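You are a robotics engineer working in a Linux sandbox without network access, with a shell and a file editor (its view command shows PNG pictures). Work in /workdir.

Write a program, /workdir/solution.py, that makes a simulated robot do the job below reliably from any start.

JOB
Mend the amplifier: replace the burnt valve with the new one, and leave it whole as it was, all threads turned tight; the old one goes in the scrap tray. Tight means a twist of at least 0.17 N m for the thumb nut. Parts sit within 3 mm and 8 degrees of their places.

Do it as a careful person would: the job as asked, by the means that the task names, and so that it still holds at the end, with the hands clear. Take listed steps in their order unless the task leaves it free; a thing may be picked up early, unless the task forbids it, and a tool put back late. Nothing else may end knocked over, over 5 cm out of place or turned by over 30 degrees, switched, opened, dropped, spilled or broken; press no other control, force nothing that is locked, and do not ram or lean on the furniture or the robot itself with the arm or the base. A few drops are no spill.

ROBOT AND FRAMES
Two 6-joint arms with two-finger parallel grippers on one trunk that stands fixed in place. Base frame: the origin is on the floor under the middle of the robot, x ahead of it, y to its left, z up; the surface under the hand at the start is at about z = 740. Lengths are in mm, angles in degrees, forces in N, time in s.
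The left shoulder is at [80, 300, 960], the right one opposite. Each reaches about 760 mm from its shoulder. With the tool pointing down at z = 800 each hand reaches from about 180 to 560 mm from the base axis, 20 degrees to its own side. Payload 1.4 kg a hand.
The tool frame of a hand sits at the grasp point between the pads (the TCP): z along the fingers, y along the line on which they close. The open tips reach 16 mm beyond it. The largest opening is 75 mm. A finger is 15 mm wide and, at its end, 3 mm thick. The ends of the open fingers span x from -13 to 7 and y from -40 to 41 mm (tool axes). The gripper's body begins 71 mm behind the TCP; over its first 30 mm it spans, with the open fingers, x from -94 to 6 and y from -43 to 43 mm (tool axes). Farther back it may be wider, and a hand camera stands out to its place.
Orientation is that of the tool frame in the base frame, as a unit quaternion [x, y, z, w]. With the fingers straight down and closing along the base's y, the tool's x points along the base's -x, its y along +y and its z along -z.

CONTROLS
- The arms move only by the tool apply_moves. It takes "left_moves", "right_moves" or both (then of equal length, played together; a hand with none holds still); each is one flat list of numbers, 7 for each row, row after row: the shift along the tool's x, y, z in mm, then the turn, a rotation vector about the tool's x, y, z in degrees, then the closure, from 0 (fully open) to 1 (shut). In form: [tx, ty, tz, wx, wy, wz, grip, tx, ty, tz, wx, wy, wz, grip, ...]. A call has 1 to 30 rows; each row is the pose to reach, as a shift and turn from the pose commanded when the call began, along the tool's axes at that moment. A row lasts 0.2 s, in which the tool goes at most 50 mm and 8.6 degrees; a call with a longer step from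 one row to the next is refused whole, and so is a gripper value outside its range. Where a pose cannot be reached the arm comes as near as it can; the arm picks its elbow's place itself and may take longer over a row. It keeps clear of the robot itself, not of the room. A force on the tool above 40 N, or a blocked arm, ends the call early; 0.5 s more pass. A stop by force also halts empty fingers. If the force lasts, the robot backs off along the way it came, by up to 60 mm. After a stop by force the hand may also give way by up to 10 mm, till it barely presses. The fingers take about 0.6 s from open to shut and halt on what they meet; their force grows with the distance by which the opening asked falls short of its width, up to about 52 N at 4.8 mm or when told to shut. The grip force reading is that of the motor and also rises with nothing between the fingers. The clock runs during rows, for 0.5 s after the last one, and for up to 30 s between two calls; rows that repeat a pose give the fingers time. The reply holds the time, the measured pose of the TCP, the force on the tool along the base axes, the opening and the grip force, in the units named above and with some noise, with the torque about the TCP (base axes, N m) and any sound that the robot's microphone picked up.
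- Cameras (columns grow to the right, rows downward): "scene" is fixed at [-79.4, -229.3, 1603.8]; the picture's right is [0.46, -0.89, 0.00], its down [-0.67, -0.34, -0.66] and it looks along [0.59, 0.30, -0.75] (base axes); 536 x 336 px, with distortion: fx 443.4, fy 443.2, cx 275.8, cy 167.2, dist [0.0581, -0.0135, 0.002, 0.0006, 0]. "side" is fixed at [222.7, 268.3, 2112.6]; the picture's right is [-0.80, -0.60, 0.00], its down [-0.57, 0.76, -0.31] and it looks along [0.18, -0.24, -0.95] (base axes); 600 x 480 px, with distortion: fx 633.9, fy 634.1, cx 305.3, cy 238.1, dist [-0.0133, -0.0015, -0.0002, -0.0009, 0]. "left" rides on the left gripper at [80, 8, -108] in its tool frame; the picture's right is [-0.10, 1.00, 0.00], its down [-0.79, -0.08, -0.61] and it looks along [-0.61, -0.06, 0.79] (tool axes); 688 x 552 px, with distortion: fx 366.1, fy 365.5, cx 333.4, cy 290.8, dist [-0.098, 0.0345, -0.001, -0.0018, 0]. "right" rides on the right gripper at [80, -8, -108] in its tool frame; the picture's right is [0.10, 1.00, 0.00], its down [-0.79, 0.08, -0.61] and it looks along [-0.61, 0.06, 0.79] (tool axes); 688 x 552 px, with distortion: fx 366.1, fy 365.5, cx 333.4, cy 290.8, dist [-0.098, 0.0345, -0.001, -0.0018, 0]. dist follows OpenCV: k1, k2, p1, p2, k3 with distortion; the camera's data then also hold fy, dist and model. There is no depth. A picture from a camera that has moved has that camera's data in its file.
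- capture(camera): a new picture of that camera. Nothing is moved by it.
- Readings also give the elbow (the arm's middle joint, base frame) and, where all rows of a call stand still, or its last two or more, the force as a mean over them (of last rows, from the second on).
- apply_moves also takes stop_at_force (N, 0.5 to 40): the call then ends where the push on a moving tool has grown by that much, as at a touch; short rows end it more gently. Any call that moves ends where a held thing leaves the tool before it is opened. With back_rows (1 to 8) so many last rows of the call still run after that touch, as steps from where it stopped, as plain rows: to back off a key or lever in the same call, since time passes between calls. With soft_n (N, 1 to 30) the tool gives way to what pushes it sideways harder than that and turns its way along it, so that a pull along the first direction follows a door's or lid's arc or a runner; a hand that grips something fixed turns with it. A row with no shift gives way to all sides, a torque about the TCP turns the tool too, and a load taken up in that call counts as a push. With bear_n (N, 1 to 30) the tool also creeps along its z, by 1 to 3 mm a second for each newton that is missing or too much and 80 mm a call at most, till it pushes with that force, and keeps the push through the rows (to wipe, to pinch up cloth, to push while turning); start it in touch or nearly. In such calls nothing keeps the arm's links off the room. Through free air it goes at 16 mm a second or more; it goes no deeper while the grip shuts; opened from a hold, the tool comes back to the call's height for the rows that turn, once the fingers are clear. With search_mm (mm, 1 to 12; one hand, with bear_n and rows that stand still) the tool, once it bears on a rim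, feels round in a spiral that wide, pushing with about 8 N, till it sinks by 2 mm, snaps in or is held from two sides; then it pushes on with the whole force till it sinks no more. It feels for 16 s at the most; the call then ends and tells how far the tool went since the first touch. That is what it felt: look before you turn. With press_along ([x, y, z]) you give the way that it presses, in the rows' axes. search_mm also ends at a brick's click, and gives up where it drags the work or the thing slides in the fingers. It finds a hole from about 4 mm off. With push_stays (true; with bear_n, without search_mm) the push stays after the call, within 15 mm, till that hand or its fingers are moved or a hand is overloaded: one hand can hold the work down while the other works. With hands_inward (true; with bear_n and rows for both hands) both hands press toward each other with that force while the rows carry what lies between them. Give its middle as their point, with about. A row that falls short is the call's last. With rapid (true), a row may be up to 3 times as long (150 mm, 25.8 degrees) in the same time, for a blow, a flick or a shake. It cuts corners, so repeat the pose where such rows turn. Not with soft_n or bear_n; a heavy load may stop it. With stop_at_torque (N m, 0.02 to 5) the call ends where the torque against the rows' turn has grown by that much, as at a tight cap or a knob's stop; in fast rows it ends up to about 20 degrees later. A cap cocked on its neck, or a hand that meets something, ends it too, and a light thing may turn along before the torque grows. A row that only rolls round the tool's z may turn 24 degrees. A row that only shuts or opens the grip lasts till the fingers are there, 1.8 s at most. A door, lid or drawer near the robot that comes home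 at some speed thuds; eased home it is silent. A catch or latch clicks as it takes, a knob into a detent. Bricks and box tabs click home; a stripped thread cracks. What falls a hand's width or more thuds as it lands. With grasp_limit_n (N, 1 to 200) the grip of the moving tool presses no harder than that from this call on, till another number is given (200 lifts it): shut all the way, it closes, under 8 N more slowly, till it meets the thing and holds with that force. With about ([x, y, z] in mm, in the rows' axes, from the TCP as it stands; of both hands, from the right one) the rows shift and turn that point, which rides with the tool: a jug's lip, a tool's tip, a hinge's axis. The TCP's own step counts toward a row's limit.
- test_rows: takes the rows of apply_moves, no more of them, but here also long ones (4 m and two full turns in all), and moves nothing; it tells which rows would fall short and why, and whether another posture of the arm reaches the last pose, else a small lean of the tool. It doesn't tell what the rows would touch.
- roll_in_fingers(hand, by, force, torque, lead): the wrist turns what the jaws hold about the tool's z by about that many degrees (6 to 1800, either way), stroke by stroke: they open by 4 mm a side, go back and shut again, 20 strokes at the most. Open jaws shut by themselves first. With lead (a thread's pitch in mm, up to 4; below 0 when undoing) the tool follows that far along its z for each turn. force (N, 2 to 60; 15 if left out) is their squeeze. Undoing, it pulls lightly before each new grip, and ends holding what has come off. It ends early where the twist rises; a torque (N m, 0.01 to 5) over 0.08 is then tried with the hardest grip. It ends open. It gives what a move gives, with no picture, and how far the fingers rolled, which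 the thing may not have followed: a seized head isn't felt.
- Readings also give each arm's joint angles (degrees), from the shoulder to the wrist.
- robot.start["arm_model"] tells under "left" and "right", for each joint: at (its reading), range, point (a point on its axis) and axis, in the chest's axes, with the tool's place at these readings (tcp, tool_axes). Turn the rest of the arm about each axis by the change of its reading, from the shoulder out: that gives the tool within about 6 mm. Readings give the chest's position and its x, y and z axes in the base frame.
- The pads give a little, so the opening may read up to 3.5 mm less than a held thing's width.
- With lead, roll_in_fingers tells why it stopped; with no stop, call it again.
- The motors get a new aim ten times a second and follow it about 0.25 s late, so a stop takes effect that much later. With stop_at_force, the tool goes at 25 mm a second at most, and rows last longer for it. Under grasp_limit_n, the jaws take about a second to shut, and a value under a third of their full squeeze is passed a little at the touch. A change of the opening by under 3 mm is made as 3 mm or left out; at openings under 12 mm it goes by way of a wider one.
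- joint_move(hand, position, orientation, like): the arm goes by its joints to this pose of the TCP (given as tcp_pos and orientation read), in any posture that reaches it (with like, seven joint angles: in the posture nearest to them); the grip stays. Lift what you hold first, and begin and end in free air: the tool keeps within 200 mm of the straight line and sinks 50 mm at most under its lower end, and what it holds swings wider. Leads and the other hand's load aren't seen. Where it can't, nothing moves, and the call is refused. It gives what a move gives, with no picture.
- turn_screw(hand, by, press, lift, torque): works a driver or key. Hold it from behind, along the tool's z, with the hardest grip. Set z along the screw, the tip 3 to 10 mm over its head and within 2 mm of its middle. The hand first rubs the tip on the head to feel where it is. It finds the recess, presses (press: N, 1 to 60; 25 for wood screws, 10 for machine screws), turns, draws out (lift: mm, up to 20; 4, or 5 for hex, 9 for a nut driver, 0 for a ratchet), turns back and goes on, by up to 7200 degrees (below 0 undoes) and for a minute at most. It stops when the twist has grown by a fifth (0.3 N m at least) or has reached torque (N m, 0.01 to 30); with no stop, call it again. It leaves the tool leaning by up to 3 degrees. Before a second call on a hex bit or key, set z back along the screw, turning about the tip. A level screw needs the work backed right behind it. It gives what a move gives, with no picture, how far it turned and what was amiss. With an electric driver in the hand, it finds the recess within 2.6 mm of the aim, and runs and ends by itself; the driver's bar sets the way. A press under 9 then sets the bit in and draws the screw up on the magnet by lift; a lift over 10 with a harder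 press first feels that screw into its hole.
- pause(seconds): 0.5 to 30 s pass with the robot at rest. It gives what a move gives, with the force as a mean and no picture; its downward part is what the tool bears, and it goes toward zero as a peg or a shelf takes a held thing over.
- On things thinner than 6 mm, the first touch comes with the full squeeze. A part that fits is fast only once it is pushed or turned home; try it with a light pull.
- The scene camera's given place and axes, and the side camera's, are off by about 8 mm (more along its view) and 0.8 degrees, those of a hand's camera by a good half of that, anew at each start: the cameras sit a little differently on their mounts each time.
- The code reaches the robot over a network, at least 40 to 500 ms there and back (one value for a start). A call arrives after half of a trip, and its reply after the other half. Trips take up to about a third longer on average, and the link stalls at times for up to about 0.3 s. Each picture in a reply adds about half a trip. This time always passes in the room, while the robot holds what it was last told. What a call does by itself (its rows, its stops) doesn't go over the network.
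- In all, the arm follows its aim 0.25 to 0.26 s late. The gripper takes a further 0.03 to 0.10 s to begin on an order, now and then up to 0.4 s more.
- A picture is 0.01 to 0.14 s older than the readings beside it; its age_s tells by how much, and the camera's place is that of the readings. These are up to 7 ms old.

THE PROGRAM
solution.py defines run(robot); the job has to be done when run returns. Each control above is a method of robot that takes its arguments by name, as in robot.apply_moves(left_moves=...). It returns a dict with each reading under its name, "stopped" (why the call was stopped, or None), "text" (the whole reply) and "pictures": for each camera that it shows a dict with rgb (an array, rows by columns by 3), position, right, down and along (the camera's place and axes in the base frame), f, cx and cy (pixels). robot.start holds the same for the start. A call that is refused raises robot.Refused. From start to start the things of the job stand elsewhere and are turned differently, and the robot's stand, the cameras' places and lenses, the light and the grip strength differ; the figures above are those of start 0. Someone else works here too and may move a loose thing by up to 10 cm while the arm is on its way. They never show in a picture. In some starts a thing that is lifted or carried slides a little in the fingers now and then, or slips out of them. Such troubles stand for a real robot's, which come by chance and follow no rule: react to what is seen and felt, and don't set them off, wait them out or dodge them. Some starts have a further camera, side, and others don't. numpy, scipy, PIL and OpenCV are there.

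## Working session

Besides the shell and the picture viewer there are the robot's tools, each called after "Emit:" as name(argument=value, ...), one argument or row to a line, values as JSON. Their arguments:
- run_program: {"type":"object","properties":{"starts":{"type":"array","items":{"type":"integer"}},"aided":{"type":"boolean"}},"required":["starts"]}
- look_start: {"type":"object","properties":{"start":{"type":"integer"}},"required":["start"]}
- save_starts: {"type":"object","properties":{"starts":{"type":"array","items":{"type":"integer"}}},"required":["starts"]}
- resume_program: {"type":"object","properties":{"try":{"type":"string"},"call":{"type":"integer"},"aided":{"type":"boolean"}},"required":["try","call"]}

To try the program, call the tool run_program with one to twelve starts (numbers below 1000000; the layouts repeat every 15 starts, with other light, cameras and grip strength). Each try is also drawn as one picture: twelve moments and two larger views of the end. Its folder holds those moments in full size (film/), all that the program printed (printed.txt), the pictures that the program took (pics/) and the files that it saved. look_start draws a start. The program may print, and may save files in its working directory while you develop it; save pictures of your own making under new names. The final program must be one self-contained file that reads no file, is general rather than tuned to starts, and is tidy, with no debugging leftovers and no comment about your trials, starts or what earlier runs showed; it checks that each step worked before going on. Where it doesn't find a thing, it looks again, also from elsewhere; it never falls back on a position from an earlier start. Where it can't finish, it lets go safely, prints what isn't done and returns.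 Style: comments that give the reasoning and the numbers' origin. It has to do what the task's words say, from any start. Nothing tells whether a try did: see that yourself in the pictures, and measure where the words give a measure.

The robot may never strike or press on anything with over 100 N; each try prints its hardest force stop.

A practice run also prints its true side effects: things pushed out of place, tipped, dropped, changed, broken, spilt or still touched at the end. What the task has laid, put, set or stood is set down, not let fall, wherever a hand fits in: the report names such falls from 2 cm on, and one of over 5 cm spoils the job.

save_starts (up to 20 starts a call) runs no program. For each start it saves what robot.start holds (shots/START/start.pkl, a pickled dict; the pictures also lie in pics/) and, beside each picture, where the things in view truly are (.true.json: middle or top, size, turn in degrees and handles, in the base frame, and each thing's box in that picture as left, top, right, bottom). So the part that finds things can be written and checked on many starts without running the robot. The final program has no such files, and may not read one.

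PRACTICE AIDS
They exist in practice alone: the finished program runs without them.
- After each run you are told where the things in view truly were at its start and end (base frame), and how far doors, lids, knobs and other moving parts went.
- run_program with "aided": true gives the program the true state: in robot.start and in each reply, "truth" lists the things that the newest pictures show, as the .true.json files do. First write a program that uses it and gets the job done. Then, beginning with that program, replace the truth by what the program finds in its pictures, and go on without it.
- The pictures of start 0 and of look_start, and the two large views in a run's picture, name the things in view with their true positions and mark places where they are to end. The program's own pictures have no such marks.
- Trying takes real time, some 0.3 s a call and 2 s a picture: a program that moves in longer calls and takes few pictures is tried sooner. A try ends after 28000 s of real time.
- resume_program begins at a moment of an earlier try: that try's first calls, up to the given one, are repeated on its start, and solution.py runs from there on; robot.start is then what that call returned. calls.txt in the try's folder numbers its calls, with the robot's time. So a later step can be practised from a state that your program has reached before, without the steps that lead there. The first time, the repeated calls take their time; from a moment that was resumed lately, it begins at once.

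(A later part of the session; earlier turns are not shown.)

```bash
cd /workdir && wc -l src/*.py && cat build.py && cat src/00* src/10_geometry.py
```

```text
  163 src/10_geometry.py
  300 src/20_vision.py
  327 src/30_arm.py
  102 src/40_parts.py
  450 src/50_job.py
  100 src/55_valves.py
   56 src/60_nuts.py
    3 src/80_steps.py
    6 src/90_run.py
 1507 total
"""build.py [RUN K [LAST]] -> dev solution.py (restoring RUN's state before step K; RUN '-' = none); build.py final ; build.py off RUN K -> offline replay in /workdir/off"""
import sys,glob,ast,os,shutil,pickle
src=''.join(open(f).read() for f in sorted(glob.glob('/workdir/src/*.py')))
a=sys.argv[1:]
def dev(rep,k,last=99): return src+open('/workdir/dev/wrap.py').read().replace('REPLAY',repr(rep)).replace('UPTO',str(k)).replace('LAST',str(last))
if a[:1]==['final']:
    lines=src.split('\n');drop=set()
    for n in ast.walk(ast.parse(src)):
        if isinstance(n,ast.Expr) and isinstance(n.value,ast.Call) and getattr(n.value.func,'id','') in('LOG','SHOW'): drop|=set(range(n.lineno-1,n.end_lineno))
    out='\n'.join(l for i,l in enumerate(lines) if i not in drop);ast.parse(out);assert 'TRUTH' not in out
    open('/workdir/solution.py','w').write(out)
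elif a[:1]==['off']:
    shutil.rmtree('/workdir/off',ignore_errors=True);os.makedirs('/workdir/off');os.chdir('/workdir/off')
    open('off.py','w').write(dev(a[1],int(a[2]) if a[2:] else 0));import runpy;runpy.run_path('off.py')['run'](None)
else:
    rep=a[0] if a and a[0]!='-' else None
    open('/workdir/solution.py','w').write(dev(rep,int(a[1]) if a else 0,int(a[2]) if a[2:] else 99))
    for r in rep.split(',') if rep else []: print('resume',r,'call',pickle.load(open('/workdir/runs/%s/state_%s.pkl'%(r,a[1]),'rb'))['n'])
open('/workdir/dev/sol.py','w').write(dev(None,0))
"""Replace the amplifier's burnt valve.  Lengths in mm, angles in degrees, forces in N."""
import cv2
import numpy as np
from numpy.linalg import inv, norm
from scipy.spatial.transform import Rotation

TABLE = 740.0
UP = np.array([0.0, 0.0, 1.0])


class Trouble(Exception):
    """A step did not work out."""


# ---------------------------------------------------------------- frames

def rot(x=0.0, y=0.0, z=0.0):
    """Rotation matrix of a rotation vector."""
    return cv2.Rodrigues(np.radians([float(x), float(y), float(z)]))[0]


def rotvec(R):
    return Rotation.from_matrix(R[..., :3, :3]).as_rotvec(degrees=True)


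def frame(p=(0, 0, 0), R=None):
    T = np.eye(4)
    T[:3, 3] = p
    if R is not None:
        T[:3, :3] = R
    return T


def placed(x, y, yaw, z=0.0):
    return frame((x, y, z), rot(z=yaw))


def apply(T, points):
    return np.asarray(points, float) @ T[:3, :3].T + T[:3, 3]


def unit(v):
    return v / np.maximum(norm(v, axis=-1, keepdims=True), 1e-9)


def wrap(angle):
    return (angle + 180) % 360 - 180


def bearing(v):
    return float(np.degrees(np.arctan2(v[1], v[0])))


def heading(angle):
    return np.array([np.cos(np.radians(angle)), np.sin(np.radians(angle)), 0.0])


def between(a, b):
    """Angle between two directions."""
    return float(np.degrees(np.arccos(np.clip(unit(a) @ unit(b), -1, 1))))


def motion(x, pivot):
    """Rigid motion: a turn by x[3:] about the pivot, then a shift by x[:3]."""
    R = rot(*x[3:])
    return frame(pivot - R @ pivot + x[:3], R)


def motion_of(M, pivot):
    return np.r_[apply(M, pivot) - pivot, rotvec(M)]


def raised(T, dz):
    return frame(dz * UP) @ T


def blend(T0, T1, count):
    """Poses on the straight way from T0 to T1, without T0."""
    turn = rotvec(T1 @ inv(T0))
    return [frame(T0[:3, 3] + s * (T1[:3, 3] - T0[:3, 3]), rot(*(s * turn)) @ T0[:3, :3])
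            for s in np.arange(1, count + 1) / count]


def attitude(yaw, pitch, lean=0.0):
    """Tool axes.  With all three zero the fingers point down and the camera is behind them (-x);
    pitch swings the fingers forward about their closing line, lean swings them sideways."""
    return rot(z=yaw) @ rot(x=lean) @ rot(y=-pitch) @ np.diag([-1.0, 1.0, -1.0])


def tool_at(place, R, point=(0, 0, 0)):
    """The tool's pose that brings the given point of it to a place."""
    return frame(place - R @ point, R)


# ---------------------------------------------------------------- kinematics
# The chain of robot.start["arm_model"] with the upper arm upright and the forearm level, both arms
# counted the same way round: base yaw, shoulder, elbow, wrist pitch, wrist yaw, roll.

SIDE = {"left": 1, "right": -1}
LINKS = np.array([[0, 0, 0], [20, 0, 0], [0, 0, 264], [245, 0, 60], [74, 0, 0], [0, 0, 0]], float)
AXES = (2, 1, 1, 1, 2, 0)
FLANGE = frame((166.3, 0, -44), rot(y=90))
LOW = np.array([-148, -88, -88, -88, -88, -118.0])
HIGH = np.array([148, 118, 85, 88, 88, 118.0])


def shoulder(hand):
    return np.array([60.0, 300.0 * SIDE[hand], 960.0])


def chain(hand, q):
    """Frames of the six joints and the tool, for one or many sets of joint angles."""
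    q = np.radians(q)
    T = np.broadcast_to(frame(shoulder(hand)), q.shape[:-1] + (4, 4))
    frames = []
    for j, axis in enumerate(AXES):
        step = np.array(np.broadcast_to(frame(LINKS[j]), T.shape))
        a, b = (axis + 1) % 3, (axis + 2) % 3
        step[..., a, a] = step[..., b, b] = np.cos(q[..., j])
        step[..., b, a] = np.sin(q[..., j])
        step[..., a, b] = -step[..., b, a]
        T = T @ step
        frames.append(T)
    return np.stack(frames + [T @ FLANGE], -3)


def forward(hand, q):
    return chain(hand, q)[..., 6, :, :]


def inverse(hand, T):
    """Elbow-up joint angles of one or many tool poses; NaN beyond the arm's length."""
    F = np.asarray(T) @ inv(FLANGE)
    wrist = F[..., :3, 3] - shoulder(hand)
    yaw = np.arctan2(wrist[..., 1], wrist[..., 0])
    out = np.stack([np.cos(yaw), np.sin(yaw), 0 * yaw], -1)
    across = np.stack([-np.sin(yaw), np.cos(yaw), 0 * yaw], -1)
    along = F[..., :3, 0]
    swing = np.arcsin(np.clip((along * across).sum(-1), -1, 1))
    dip = (np.arctan2(-along[..., 2], (along * out).sum(-1)) + np.pi / 2) % (2 * np.pi) - np.pi / 2
    r = (wrist * out).sum(-1) - LINKS[1, 0] - LINKS[4, 0] * np.cos(dip)
    h = wrist[..., 2] + LINKS[4, 0] * np.sin(dip)
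    a, b, d = norm(LINKS[2]), norm(LINKS[3]), np.hypot(r, h)
    with np.errstate(invalid="ignore"):
        upper = np.pi / 2 - np.arctan2(h, r) - np.arccos((a * a + d * d - b * b) / (2 * a * d))
        elbow = np.arcsin((a * a + b * b - d * d) / (2 * a * b)) + np.arctan2(LINKS[3, 2], LINKS[3, 0])
    normal = out * np.sin(dip)[..., None] + UP * np.cos(dip)[..., None]
    roll = np.arctan2((F[..., :3, 1] * normal).sum(-1), (F[..., :3, 2] * normal).sum(-1))
    return np.degrees(np.stack([yaw, upper, elbow, dip - upper - elbow, swing, roll], -1))


def slack(q):
    """Degrees left to the nearest joint limit.  The elbow is straight at -76 degrees; from -62 on
    small corrections of the tool would need large ones of the joints, so that counts as a limit."""
    left = np.minimum(np.minimum(q - LOW, HIGH - q).min(-1), q[..., 2] + 62)
    return np.nan_to_num(left, nan=-99.0)


def tool_slopes(hand, q, point=(0, 0, 0)):
    """Columns: shift of a point of the tool and the tool's turn, for one degree of each joint."""
    F = chain(hand, q)
    axes = F[np.arange(6), :3, AXES]
    return np.c_[np.radians(np.cross(axes, apply(F[6], point) - F[:6, :3, 3])), axes].Tcat: 'src/00*': No such file or directory
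```

```bash
cd /workdir && cat src/20_vision.py
```

```text
# ---------------------------------------------------------------- edge fitting
# Things are modelled as boxes and cylinders.  Their visible edges are projected into a picture and
# moved till they lie on colour steps of the expected kind.

# Typical RGB of each material's top and side faces; only the ratios between them are used.
COLOURS = {
    "table": ((160, 108, 62), (160, 108, 62)), "red": ((100, 48, 48), (85, 42, 32)),
    "dark": ((60, 56, 54), (44, 36, 32)), "cream": ((165, 145, 110), (165, 145, 110)),
    "brass": ((160, 122, 45), (105, 68, 20)), "steel": ((170, 160, 150), (110, 95, 85)),
    "slot": ((28, 20, 18), (28, 20, 18)), "white": ((190, 180, 165), (150, 135, 120)),
    "ply": ((190, 150, 90), (125, 90, 45)), "hole": ((100, 70, 35), (100, 70, 35)),
    "yellow": ((135, 105, 18), (110, 80, 12)), "glass": ((110, 92, 76), (110, 92, 76)),
    "black": ((45, 41, 39), (45, 41, 39)), "bore": ((60, 40, 12), (60, 40, 12)),
}


def features(rgb):
    """Log brightness, red over green, green over blue: their steps don't depend on light or cast."""
    r, g, b = np.moveaxis(np.log(np.asarray(rgb, np.float32) + 12), -1, 0)
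    return np.stack([0.3 * (r + g), 1.6 * (r - g), 1.2 * (g - b)], -1)


FACE_FEATURES = features(np.reshape(list(COLOURS.values()), (-1, 3)))
FACE_INDEX = {name: 2 * i for i, name in enumerate(COLOURS)}


class View:
    """A picture with its camera; pose is the camera's frame (right, down, along)."""

    def __init__(self, picture):
        self.rgb = picture["rgb"]
        self.height, self.width = self.rgb.shape[:2]
        self.K = np.array([[picture["f"], 0, picture["cx"]],
                           [0, picture.get("fy", picture["f"]), picture["cy"]], [0, 0, 1]])
        self.dist = np.array(picture.get("dist", np.zeros(5)), float)
        u, _, v = np.linalg.svd(np.c_[picture["right"], picture["down"], picture["along"]])
        self.pose = frame(picture["position"], u @ v)
        self.hidden = np.zeros((self.height, self.width), np.uint8)
        self.smooth = cv2.GaussianBlur(self.rgb.astype(np.float32), (0, 0), 0.7)
        self.features = features(self.smooth)
        self.slopes = {}

    @property
    def eye(self):
        return self.pose[:3, 3]

    def project(self, points):
        c = apply(inv(self.pose), points)
        x, y = np.moveaxis(c[..., :2] / np.maximum(c[..., 2:], 1e-3), -1, 0)
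        k1, k2, p1, p2, k3 = self.dist
        r = np.minimum(x * x + y * y, 2.2)    # the lens polynomial only holds inside the picture
        g = 1 + r * (k1 + r * (k2 + r * k3))
        u = x * g + 2 * p1 * x * y + p2 * (r + 2 * x * x)
        v = y * g + p1 * (r + 2 * y * y) + 2 * p2 * x * y
        return np.stack([self.K[0, 0] * u + self.K[0, 2], self.K[1, 1] * v + self.K[1, 2]], -1)

    def rays(self, pixels):
        n = cv2.undistortPointsIter(np.reshape(pixels, (-1, 1, 2)).astype(float), self.K, self.dist,
                                    None, None, (cv2.TERM_CRITERIA_COUNT, 20, 0)).reshape(-1, 2)
        return unit(np.c_[n, np.ones(len(n))] @ self.pose[:3, :3].T)

    def at_height(self, pixels, z):
        d = self.rays(pixels)
        return self.eye + d * ((z - self.eye[2]) / np.minimum(d[:, 2:], -1e-3))

    def sample(self, image, pixels, outside=0):
        p = np.atleast_3d(pixels).astype(np.float32) if pixels.ndim == 3 else pixels[None].astype(np.float32)
        how = cv2.INTER_NEAREST if image.dtype == np.uint8 else cv2.INTER_LINEAR
        got = cv2.remap(image, p[..., 0], p[..., 1], how, borderValue=outside)
        return got if pixels.ndim == 3 else got[0]

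    def shows(self, pixels):
        """Which pixels are inside the picture and not covered by the hand."""
        return self.sample(self.hidden, pixels, 1) == 0

    def slope_table(self, blur):
        """Direction of the colour gradient at each pixel, blurred and flattened, with an empty border."""
        if not self.slopes:
            soft = cv2.GaussianBlur(self.features, (0, 0), 1.0)
            g = np.concatenate([cv2.Sobel(soft, cv2.CV_32F, 1, 0), cv2.Sobel(soft, cv2.CV_32F, 0, 1)], 2) / 8
            g /= np.sqrt((g * g).sum(2, keepdims=True) + 0.035 ** 2)    # wood grain stays below 0.035
            g[self.hidden > 0] = 0
            self.slopes[0] = g
        if blur not in self.slopes:
            soft = cv2.GaussianBlur(self.slopes[0], (0, 0), blur)
            self.slopes[blur] = np.pad(soft, ((1, 1), (1, 1), (0, 0))).reshape(-1, 6)
        return self.slopes[blur]

    def edge_score(self, pixels, expected, blur):
        """How well each set of pixels lies on gradients like the expected ones."""
        u, v = np.moveaxis(np.clip(pixels + 1.5, 0, (self.width + 1, self.height + 1)).astype(np.int32), -1, 0)
        return np.einsum("zpk,pk->z", self.slope_table(blur).take(v * (self.width + 2) + u, 0), expected)


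class Body:
    """A rigid thing.  Solids are (material, box) with box = (x0, x1, y0, y1, z0, z1) or (material,
    cylinder) with cylinder = (x, y, radius, z0, z1).  Material None only hides what lies behind."""

    def __init__(self, solids, pose=None, step=3.0):
        self.solids, self.step = solids, step
        self.pose = np.eye(4) if pose is None else pose
        parts = [part for k, (material, size) in enumerate(solids) if material for part in self.rims(k, size)]
        self.fixed_edges = parts

    def rims(self, k, size):
        if len(size) == 5:
            x, y, r, z0, z1 = size
            a = np.linspace(0, 2 * np.pi, max(10, int(9 * r / self.step)), endpoint=False)
            for z in (z0, z1) if z1 - z0 > 1 else (z1,):
                yield k, np.c_[x + r * np.cos(a), y + r * np.sin(a), z + 0 * a], np.c_[-np.sin(a), np.cos(a), 0 * a]
            return
        spans = np.reshape(size, (3, 2))
        faces = [s if s[1] - s[0] > 1 else s[1:] for s in spans]
        for a, (lo, hi) in enumerate(spans):
            if hi - lo > 5:
                t = np.linspace(lo + 2.5, hi - 2.5, max(1, int((hi - lo - 2) / self.step)))
                for u in faces[(a + 1) % 3]:
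                    for v in faces[(a + 2) % 3]:
                        yield k, np.roll(np.c_[t, u + 0 * t, v + 0 * t], a, 1), np.tile(np.eye(3)[a], (len(t), 1))

    def edges(self, eye):
        """Points, directions, solids and radii of curvature of all edges, with the cylinders'
        outlines as seen from the eye."""
        ex, ey, _ = apply(inv(self.pose), eye)
        parts = [(*part, 0) for part in self.fixed_edges]
        for k, (material, size) in enumerate(self.solids):
            if material and len(size) == 5 and size[4] - size[3] > 4:
                x, y, r, z0, z1 = size
                z = np.arange(z0 + 1.5, z1 - 1, 0.7 * self.step)
                half = np.degrees(np.arccos(r / max(np.hypot(ex - x, ey - y), r)))
                for angle in bearing((ex - x, ey - y)) + np.array([-half, half]):
                    parts.append((k, (x, y, 0) + r * heading(angle) + z[:, None] * UP, np.tile(UP, (len(z), 1)), r))
        solid, points, directions, radius = zip(*parts)
        counts = [len(p) for p in points]
        return (apply(self.pose, np.vstack(points)), np.vstack(directions) @ self.pose[:3, :3].T,
                np.repeat(solid, counts), np.repeat(radius, counts))

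    def intercept(self, eye, rays, depth, face):
        """Shorten depth, and note the face, where a ray meets this body first."""
        o, d = apply(inv(self.pose), eye), rays @ self.pose[:3, :3]
        d = np.where(np.abs(d) < 1e-9, 1e-9, d)
        for material, size in self.solids:
            if len(size) == 6:
                t = np.sort((np.reshape(size, (3, 2)) - o[:, None]) / d[:, :, None], 2)
                enter, leave, cap = t[:, :, 0].max(1), t[:, :, 1].min(1), t[:, 2, 0]
            else:
                c = o[:2] - size[:2]
                a, b = (d[:, :2] ** 2).sum(1), d[:, :2] @ c
                root = np.sqrt(np.maximum(b * b - a * (c @ c - size[2] ** 2), 0))
                cap, end = np.sort((np.array(size[3:]) - o[2]) / d[:, 2:], 1).T
                enter, leave = np.maximum((-b - root) / a, cap), np.minimum((-b + root) / a, end)
            hit = (enter < leave) & (enter > 0) & (enter < depth)
            depth[hit] = enter[hit]
            face[hit] = FACE_INDEX[material] + (cap < enter)[hit] if material else -1


def cast(bodies, eye, rays):
    """Distance to, and face index of, what each ray meets first; the table if nothing else."""
    depth = np.where(rays[:, 2] < -0.02, (TABLE - eye[2]) / np.minimum(rays[:, 2], -0.02), 5000.0)
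    face = np.zeros(len(rays), int)
    for body in bodies:
        body.intercept(eye, rays, depth, face)
    return depth, face


class Outline:
    """The visible edge points of some bodies, with the normal and the colour step of each.
    aloft: what lies behind them need not be the table, it may as well be pale or dark."""

    def __init__(self, view, bodies, others=(), border=0, aloft=False):
        found = [body.edges(view.eye) for body in bodies]
        points, tangents, solid, radius = (np.concatenate(part) for part in zip(*found))
        body = np.concatenate([np.full(len(part[0]), i) for i, part in enumerate(found)])
        rays, distance = unit(points - view.eye), norm(points - view.eye, axis=1)
        across = np.cross(rays, tangents)
        aside = unit(across) * 1.5 / view.K[0, 0]
        (t1, f1), (t2, f2) = (cast([*bodies, *others], view.eye, unit(rays + s * aside)) for s in (1, -1))
        step = FACE_FEATURES[f1] - FACE_FEATURES[f2]
        pixels = view.project(points)
        # A ray that passes just inside a round outline meets the surface well before that outline.
        inside = 1.5 * distance / view.K[0, 0]
        nearer = 1.5 + 3 * inside + np.sqrt(2 * radius * inside) / np.maximum(norm(across, axis=1), 0.25)
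        keep = ((np.abs(np.minimum(t1, t2) - distance) < nearer)
                & (f1 >= 0) & (f2 >= 0) & (norm(step, axis=1) > 0.05) & (norm(across, axis=1) > 0.25)
                & (rays @ view.pose[:3, 2] > 0.4) & (pixels > 3 - border).all(1)
                & (pixels < np.array([view.width, view.height]) - 4 + border).all(1))
        self.points, self.steps, pixels = points[keep], unit(step[keep]), pixels[keep]
        self.body, self.solid = body[keep], solid[keep]
        self.rivals = []
        for face in (FACE_INDEX["white"], FACE_INDEX["black"]) if aloft else ():
            rival = (FACE_FEATURES[np.where(f1, f1, face)] - FACE_FEATURES[np.where(f2, f2, face)])[keep]
            self.rivals.append(unit(rival) * (norm(rival, axis=1, keepdims=True) > 0.2))
        along = unit(view.project(self.points + 0.2 * tangents[keep]) - pixels)
        self.normals = along[:, ::-1] * (-1, 1)
        side = view.project(self.points + 0.2 * unit(across[keep])) - pixels
        self.normals *= np.sign((side * self.normals).sum(1))[:, None]

    def gradients(self):
        return (self.normals[:, :, None] * self.steps[:, None, :]).reshape(-1, 6).astype(np.float32)


def pixel_jacobian(view, points, pivot):
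    here = view.project(points)
    return np.stack([view.project(apply(motion(d, pivot), points)) - here for d in 0.02 * np.eye(6)], -1) / 0.02


def rough_guesses(view, outline, spread, pivot):
    """The few best of some thousand random motions, narrowed down on ever sharper gradients."""
    rng = np.random.default_rng(0)
    some = rng.permutation(len(outline.points))[:260]
    pixels, expected = view.project(outline.points[some]), outline.gradients()[some]
    J = pixel_jacobian(view, outline.points[some], pivot) @ spread
    across = np.einsum("pi,pik->pk", outline.normals[some], J)
    metric = across.T @ across / len(across)    # z @ metric @ z: mean square shift of the edges in pixels
    size = spread.shape[1]
    guesses = rng.normal(size=(2400, size)) * rng.choice([0.5, 1, 1, 1], (2400, 1))
    for blur, reach, keep in ((4, 4, 40), (4, 2.5, 30), (2, 1.5, 20), (2, 1, 12), (1, 0.6, 4)):
        moved = pixels + (guesses @ J.reshape(-1, size).T).reshape(len(guesses), -1, 2)
        ranked = guesses[np.argsort(-view.edge_score(moved, expected, blur))[:600]]
        best = []
        while len(ranked) and len(best) < keep:
            best.append(ranked[0])
            d = ranked - ranked[0]
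            ranked = ranked[((d @ metric) * d).sum(1) > max(1.3 * reach, 2.5) ** 2]
        jitter = np.linalg.cholesky(inv(metric / reach ** 2 + 4 * np.eye(size)))
        guesses = np.vstack([best, np.repeat(best, 35, 0) + rng.normal(size=(35 * len(best), size)) @ jitter.T])
    return best


def edge_candidates(view, pixels, outline, reach):
    """Along each normal: where the picture's edges lie (pixels) and how like the expected step they are."""
    t = np.arange(-reach - 1, reach + 1.01, 0.5)
    line = pixels[:, None] + t[None, :, None] * outline.normals[:, None]
    along = 1.2 * (outline.normals[:, ::-1] * (-1, 1))[:, None]
    colour, plain = (sum(view.sample(image, line + s * along) for s in (-1, 0, 1)) / 3
                     for image in (view.features, view.smooth))
    seen = view.shows(line).all(1) & view.shows(line[:, [0, -1]] + 2 * along).all(1)
    step = (colour[:, 2:] - colour[:, :-2])[:, 1:-1]
    size = norm(step, axis=2) + 1e-6
    cosine = np.einsum("ptk,rpk->rpt", step, [outline.steps, *outline.rivals]).max(0) / size
    likeness = np.clip(cosine, 0, 1) ** 2 * np.minimum(size / 0.06, 1)
    # The place comes from the plain values, as the logarithm would pull it to the dark side.
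    slope = norm(plain[:, 2:] - plain[:, :-2], axis=2)
    a, b, c = slope[:, :-2], slope[:, 1:-1], slope[:, 2:]
    peak = (b > a) & (b >= c) & (size > 0.018) & seen[:, None]
    place = t[2:-2] + 0.25 * peak * (a - c) / np.minimum(a - 2 * b + c, -1e-6)
    return place, peak * likeness * np.sqrt(b / (b.max(1, keepdims=True) + 1e-6)), seen


class Fit:
    """Robust least squares for the motion spread @ z (z of unit variance) of an outline."""

    # Edges are found to half a pixel, but some eight neighbouring points share each error.
    VARIANCE = 0.5 ** 2 * 8

    def __init__(self, view, outline, spread, pivot, z, reaches):
        rows = np.arange(len(outline.points))
        for reach in reaches:
            points = apply(motion(spread @ z, pivot), outline.points)
            place, likeness, self.seen = edge_candidates(view, view.project(points), outline, reach)
            full = np.einsum("pi,pik->pk", outline.normals, pixel_jacobian(view, points, pivot))
            J, dz = full @ spread, np.zeros(len(z))
            for width in np.maximum(reach * np.array([0.5, 0.35, 0.25, 0.2, 0.2]), 0.6):
                weights = likeness / (1 + ((place - (J @ dz)[:, None]) / width) ** 2) ** 2
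                pick = weights.argmax(1)
                self.weights, target = weights[rows, pick], place[rows, pick]
                A = J.T * self.weights / self.VARIANCE
                dz = np.linalg.solve(A @ J + np.eye(len(z)), A @ target - z)
            z = z + dz
        self.z, self.outline, self.residuals = z, outline, target - J @ dz
        self.information = (full.T * self.weights) @ full / self.VARIANCE
        self.motion = motion(spread @ z, pivot)
        self.support = float(self.weights.sum())
        self.quality = self.support / max(int(self.seen.sum()), 12)


def fit(view, bodies, spread, pivot, others=(), aloft=False):
    """The motion that lays the bodies on the picture, or None if they are out of view.
    spread: six deviations (shift, turn about the pivot) or a root of their covariance."""
    spread = np.diag(spread) if np.ndim(spread) == 1 else spread
    spread, pivot = spread[:, spread.any(0)].astype(float), np.array(pivot, float)
    outline = Outline(view, bodies, others, 30, aloft)
    if len(outline.points) < 8:
        return None
    guesses = rough_guesses(view, outline, spread, pivot) + [np.zeros(spread.shape[1])]
    best = max((Fit(view, outline, spread, pivot, z, (5, 2.5)) for z in guesses),
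               key=lambda f: f.support - 0.5 * f.z @ f.z)
    # What is visible, and where cylinders have their outline, has changed with the motion.
    before = [body.pose for body in bodies]
    for body in bodies:
        body.pose = best.motion @ body.pose
    outline = Outline(view, bodies, others, 0, aloft)
    for body, pose in zip(bodies, before):
        body.pose = pose
    if len(outline.points) < 8:
        return None
    outline.points = apply(inv(best.motion), outline.points)
    return Fit(view, outline, spread, pivot, best.z, (3, 2))
```

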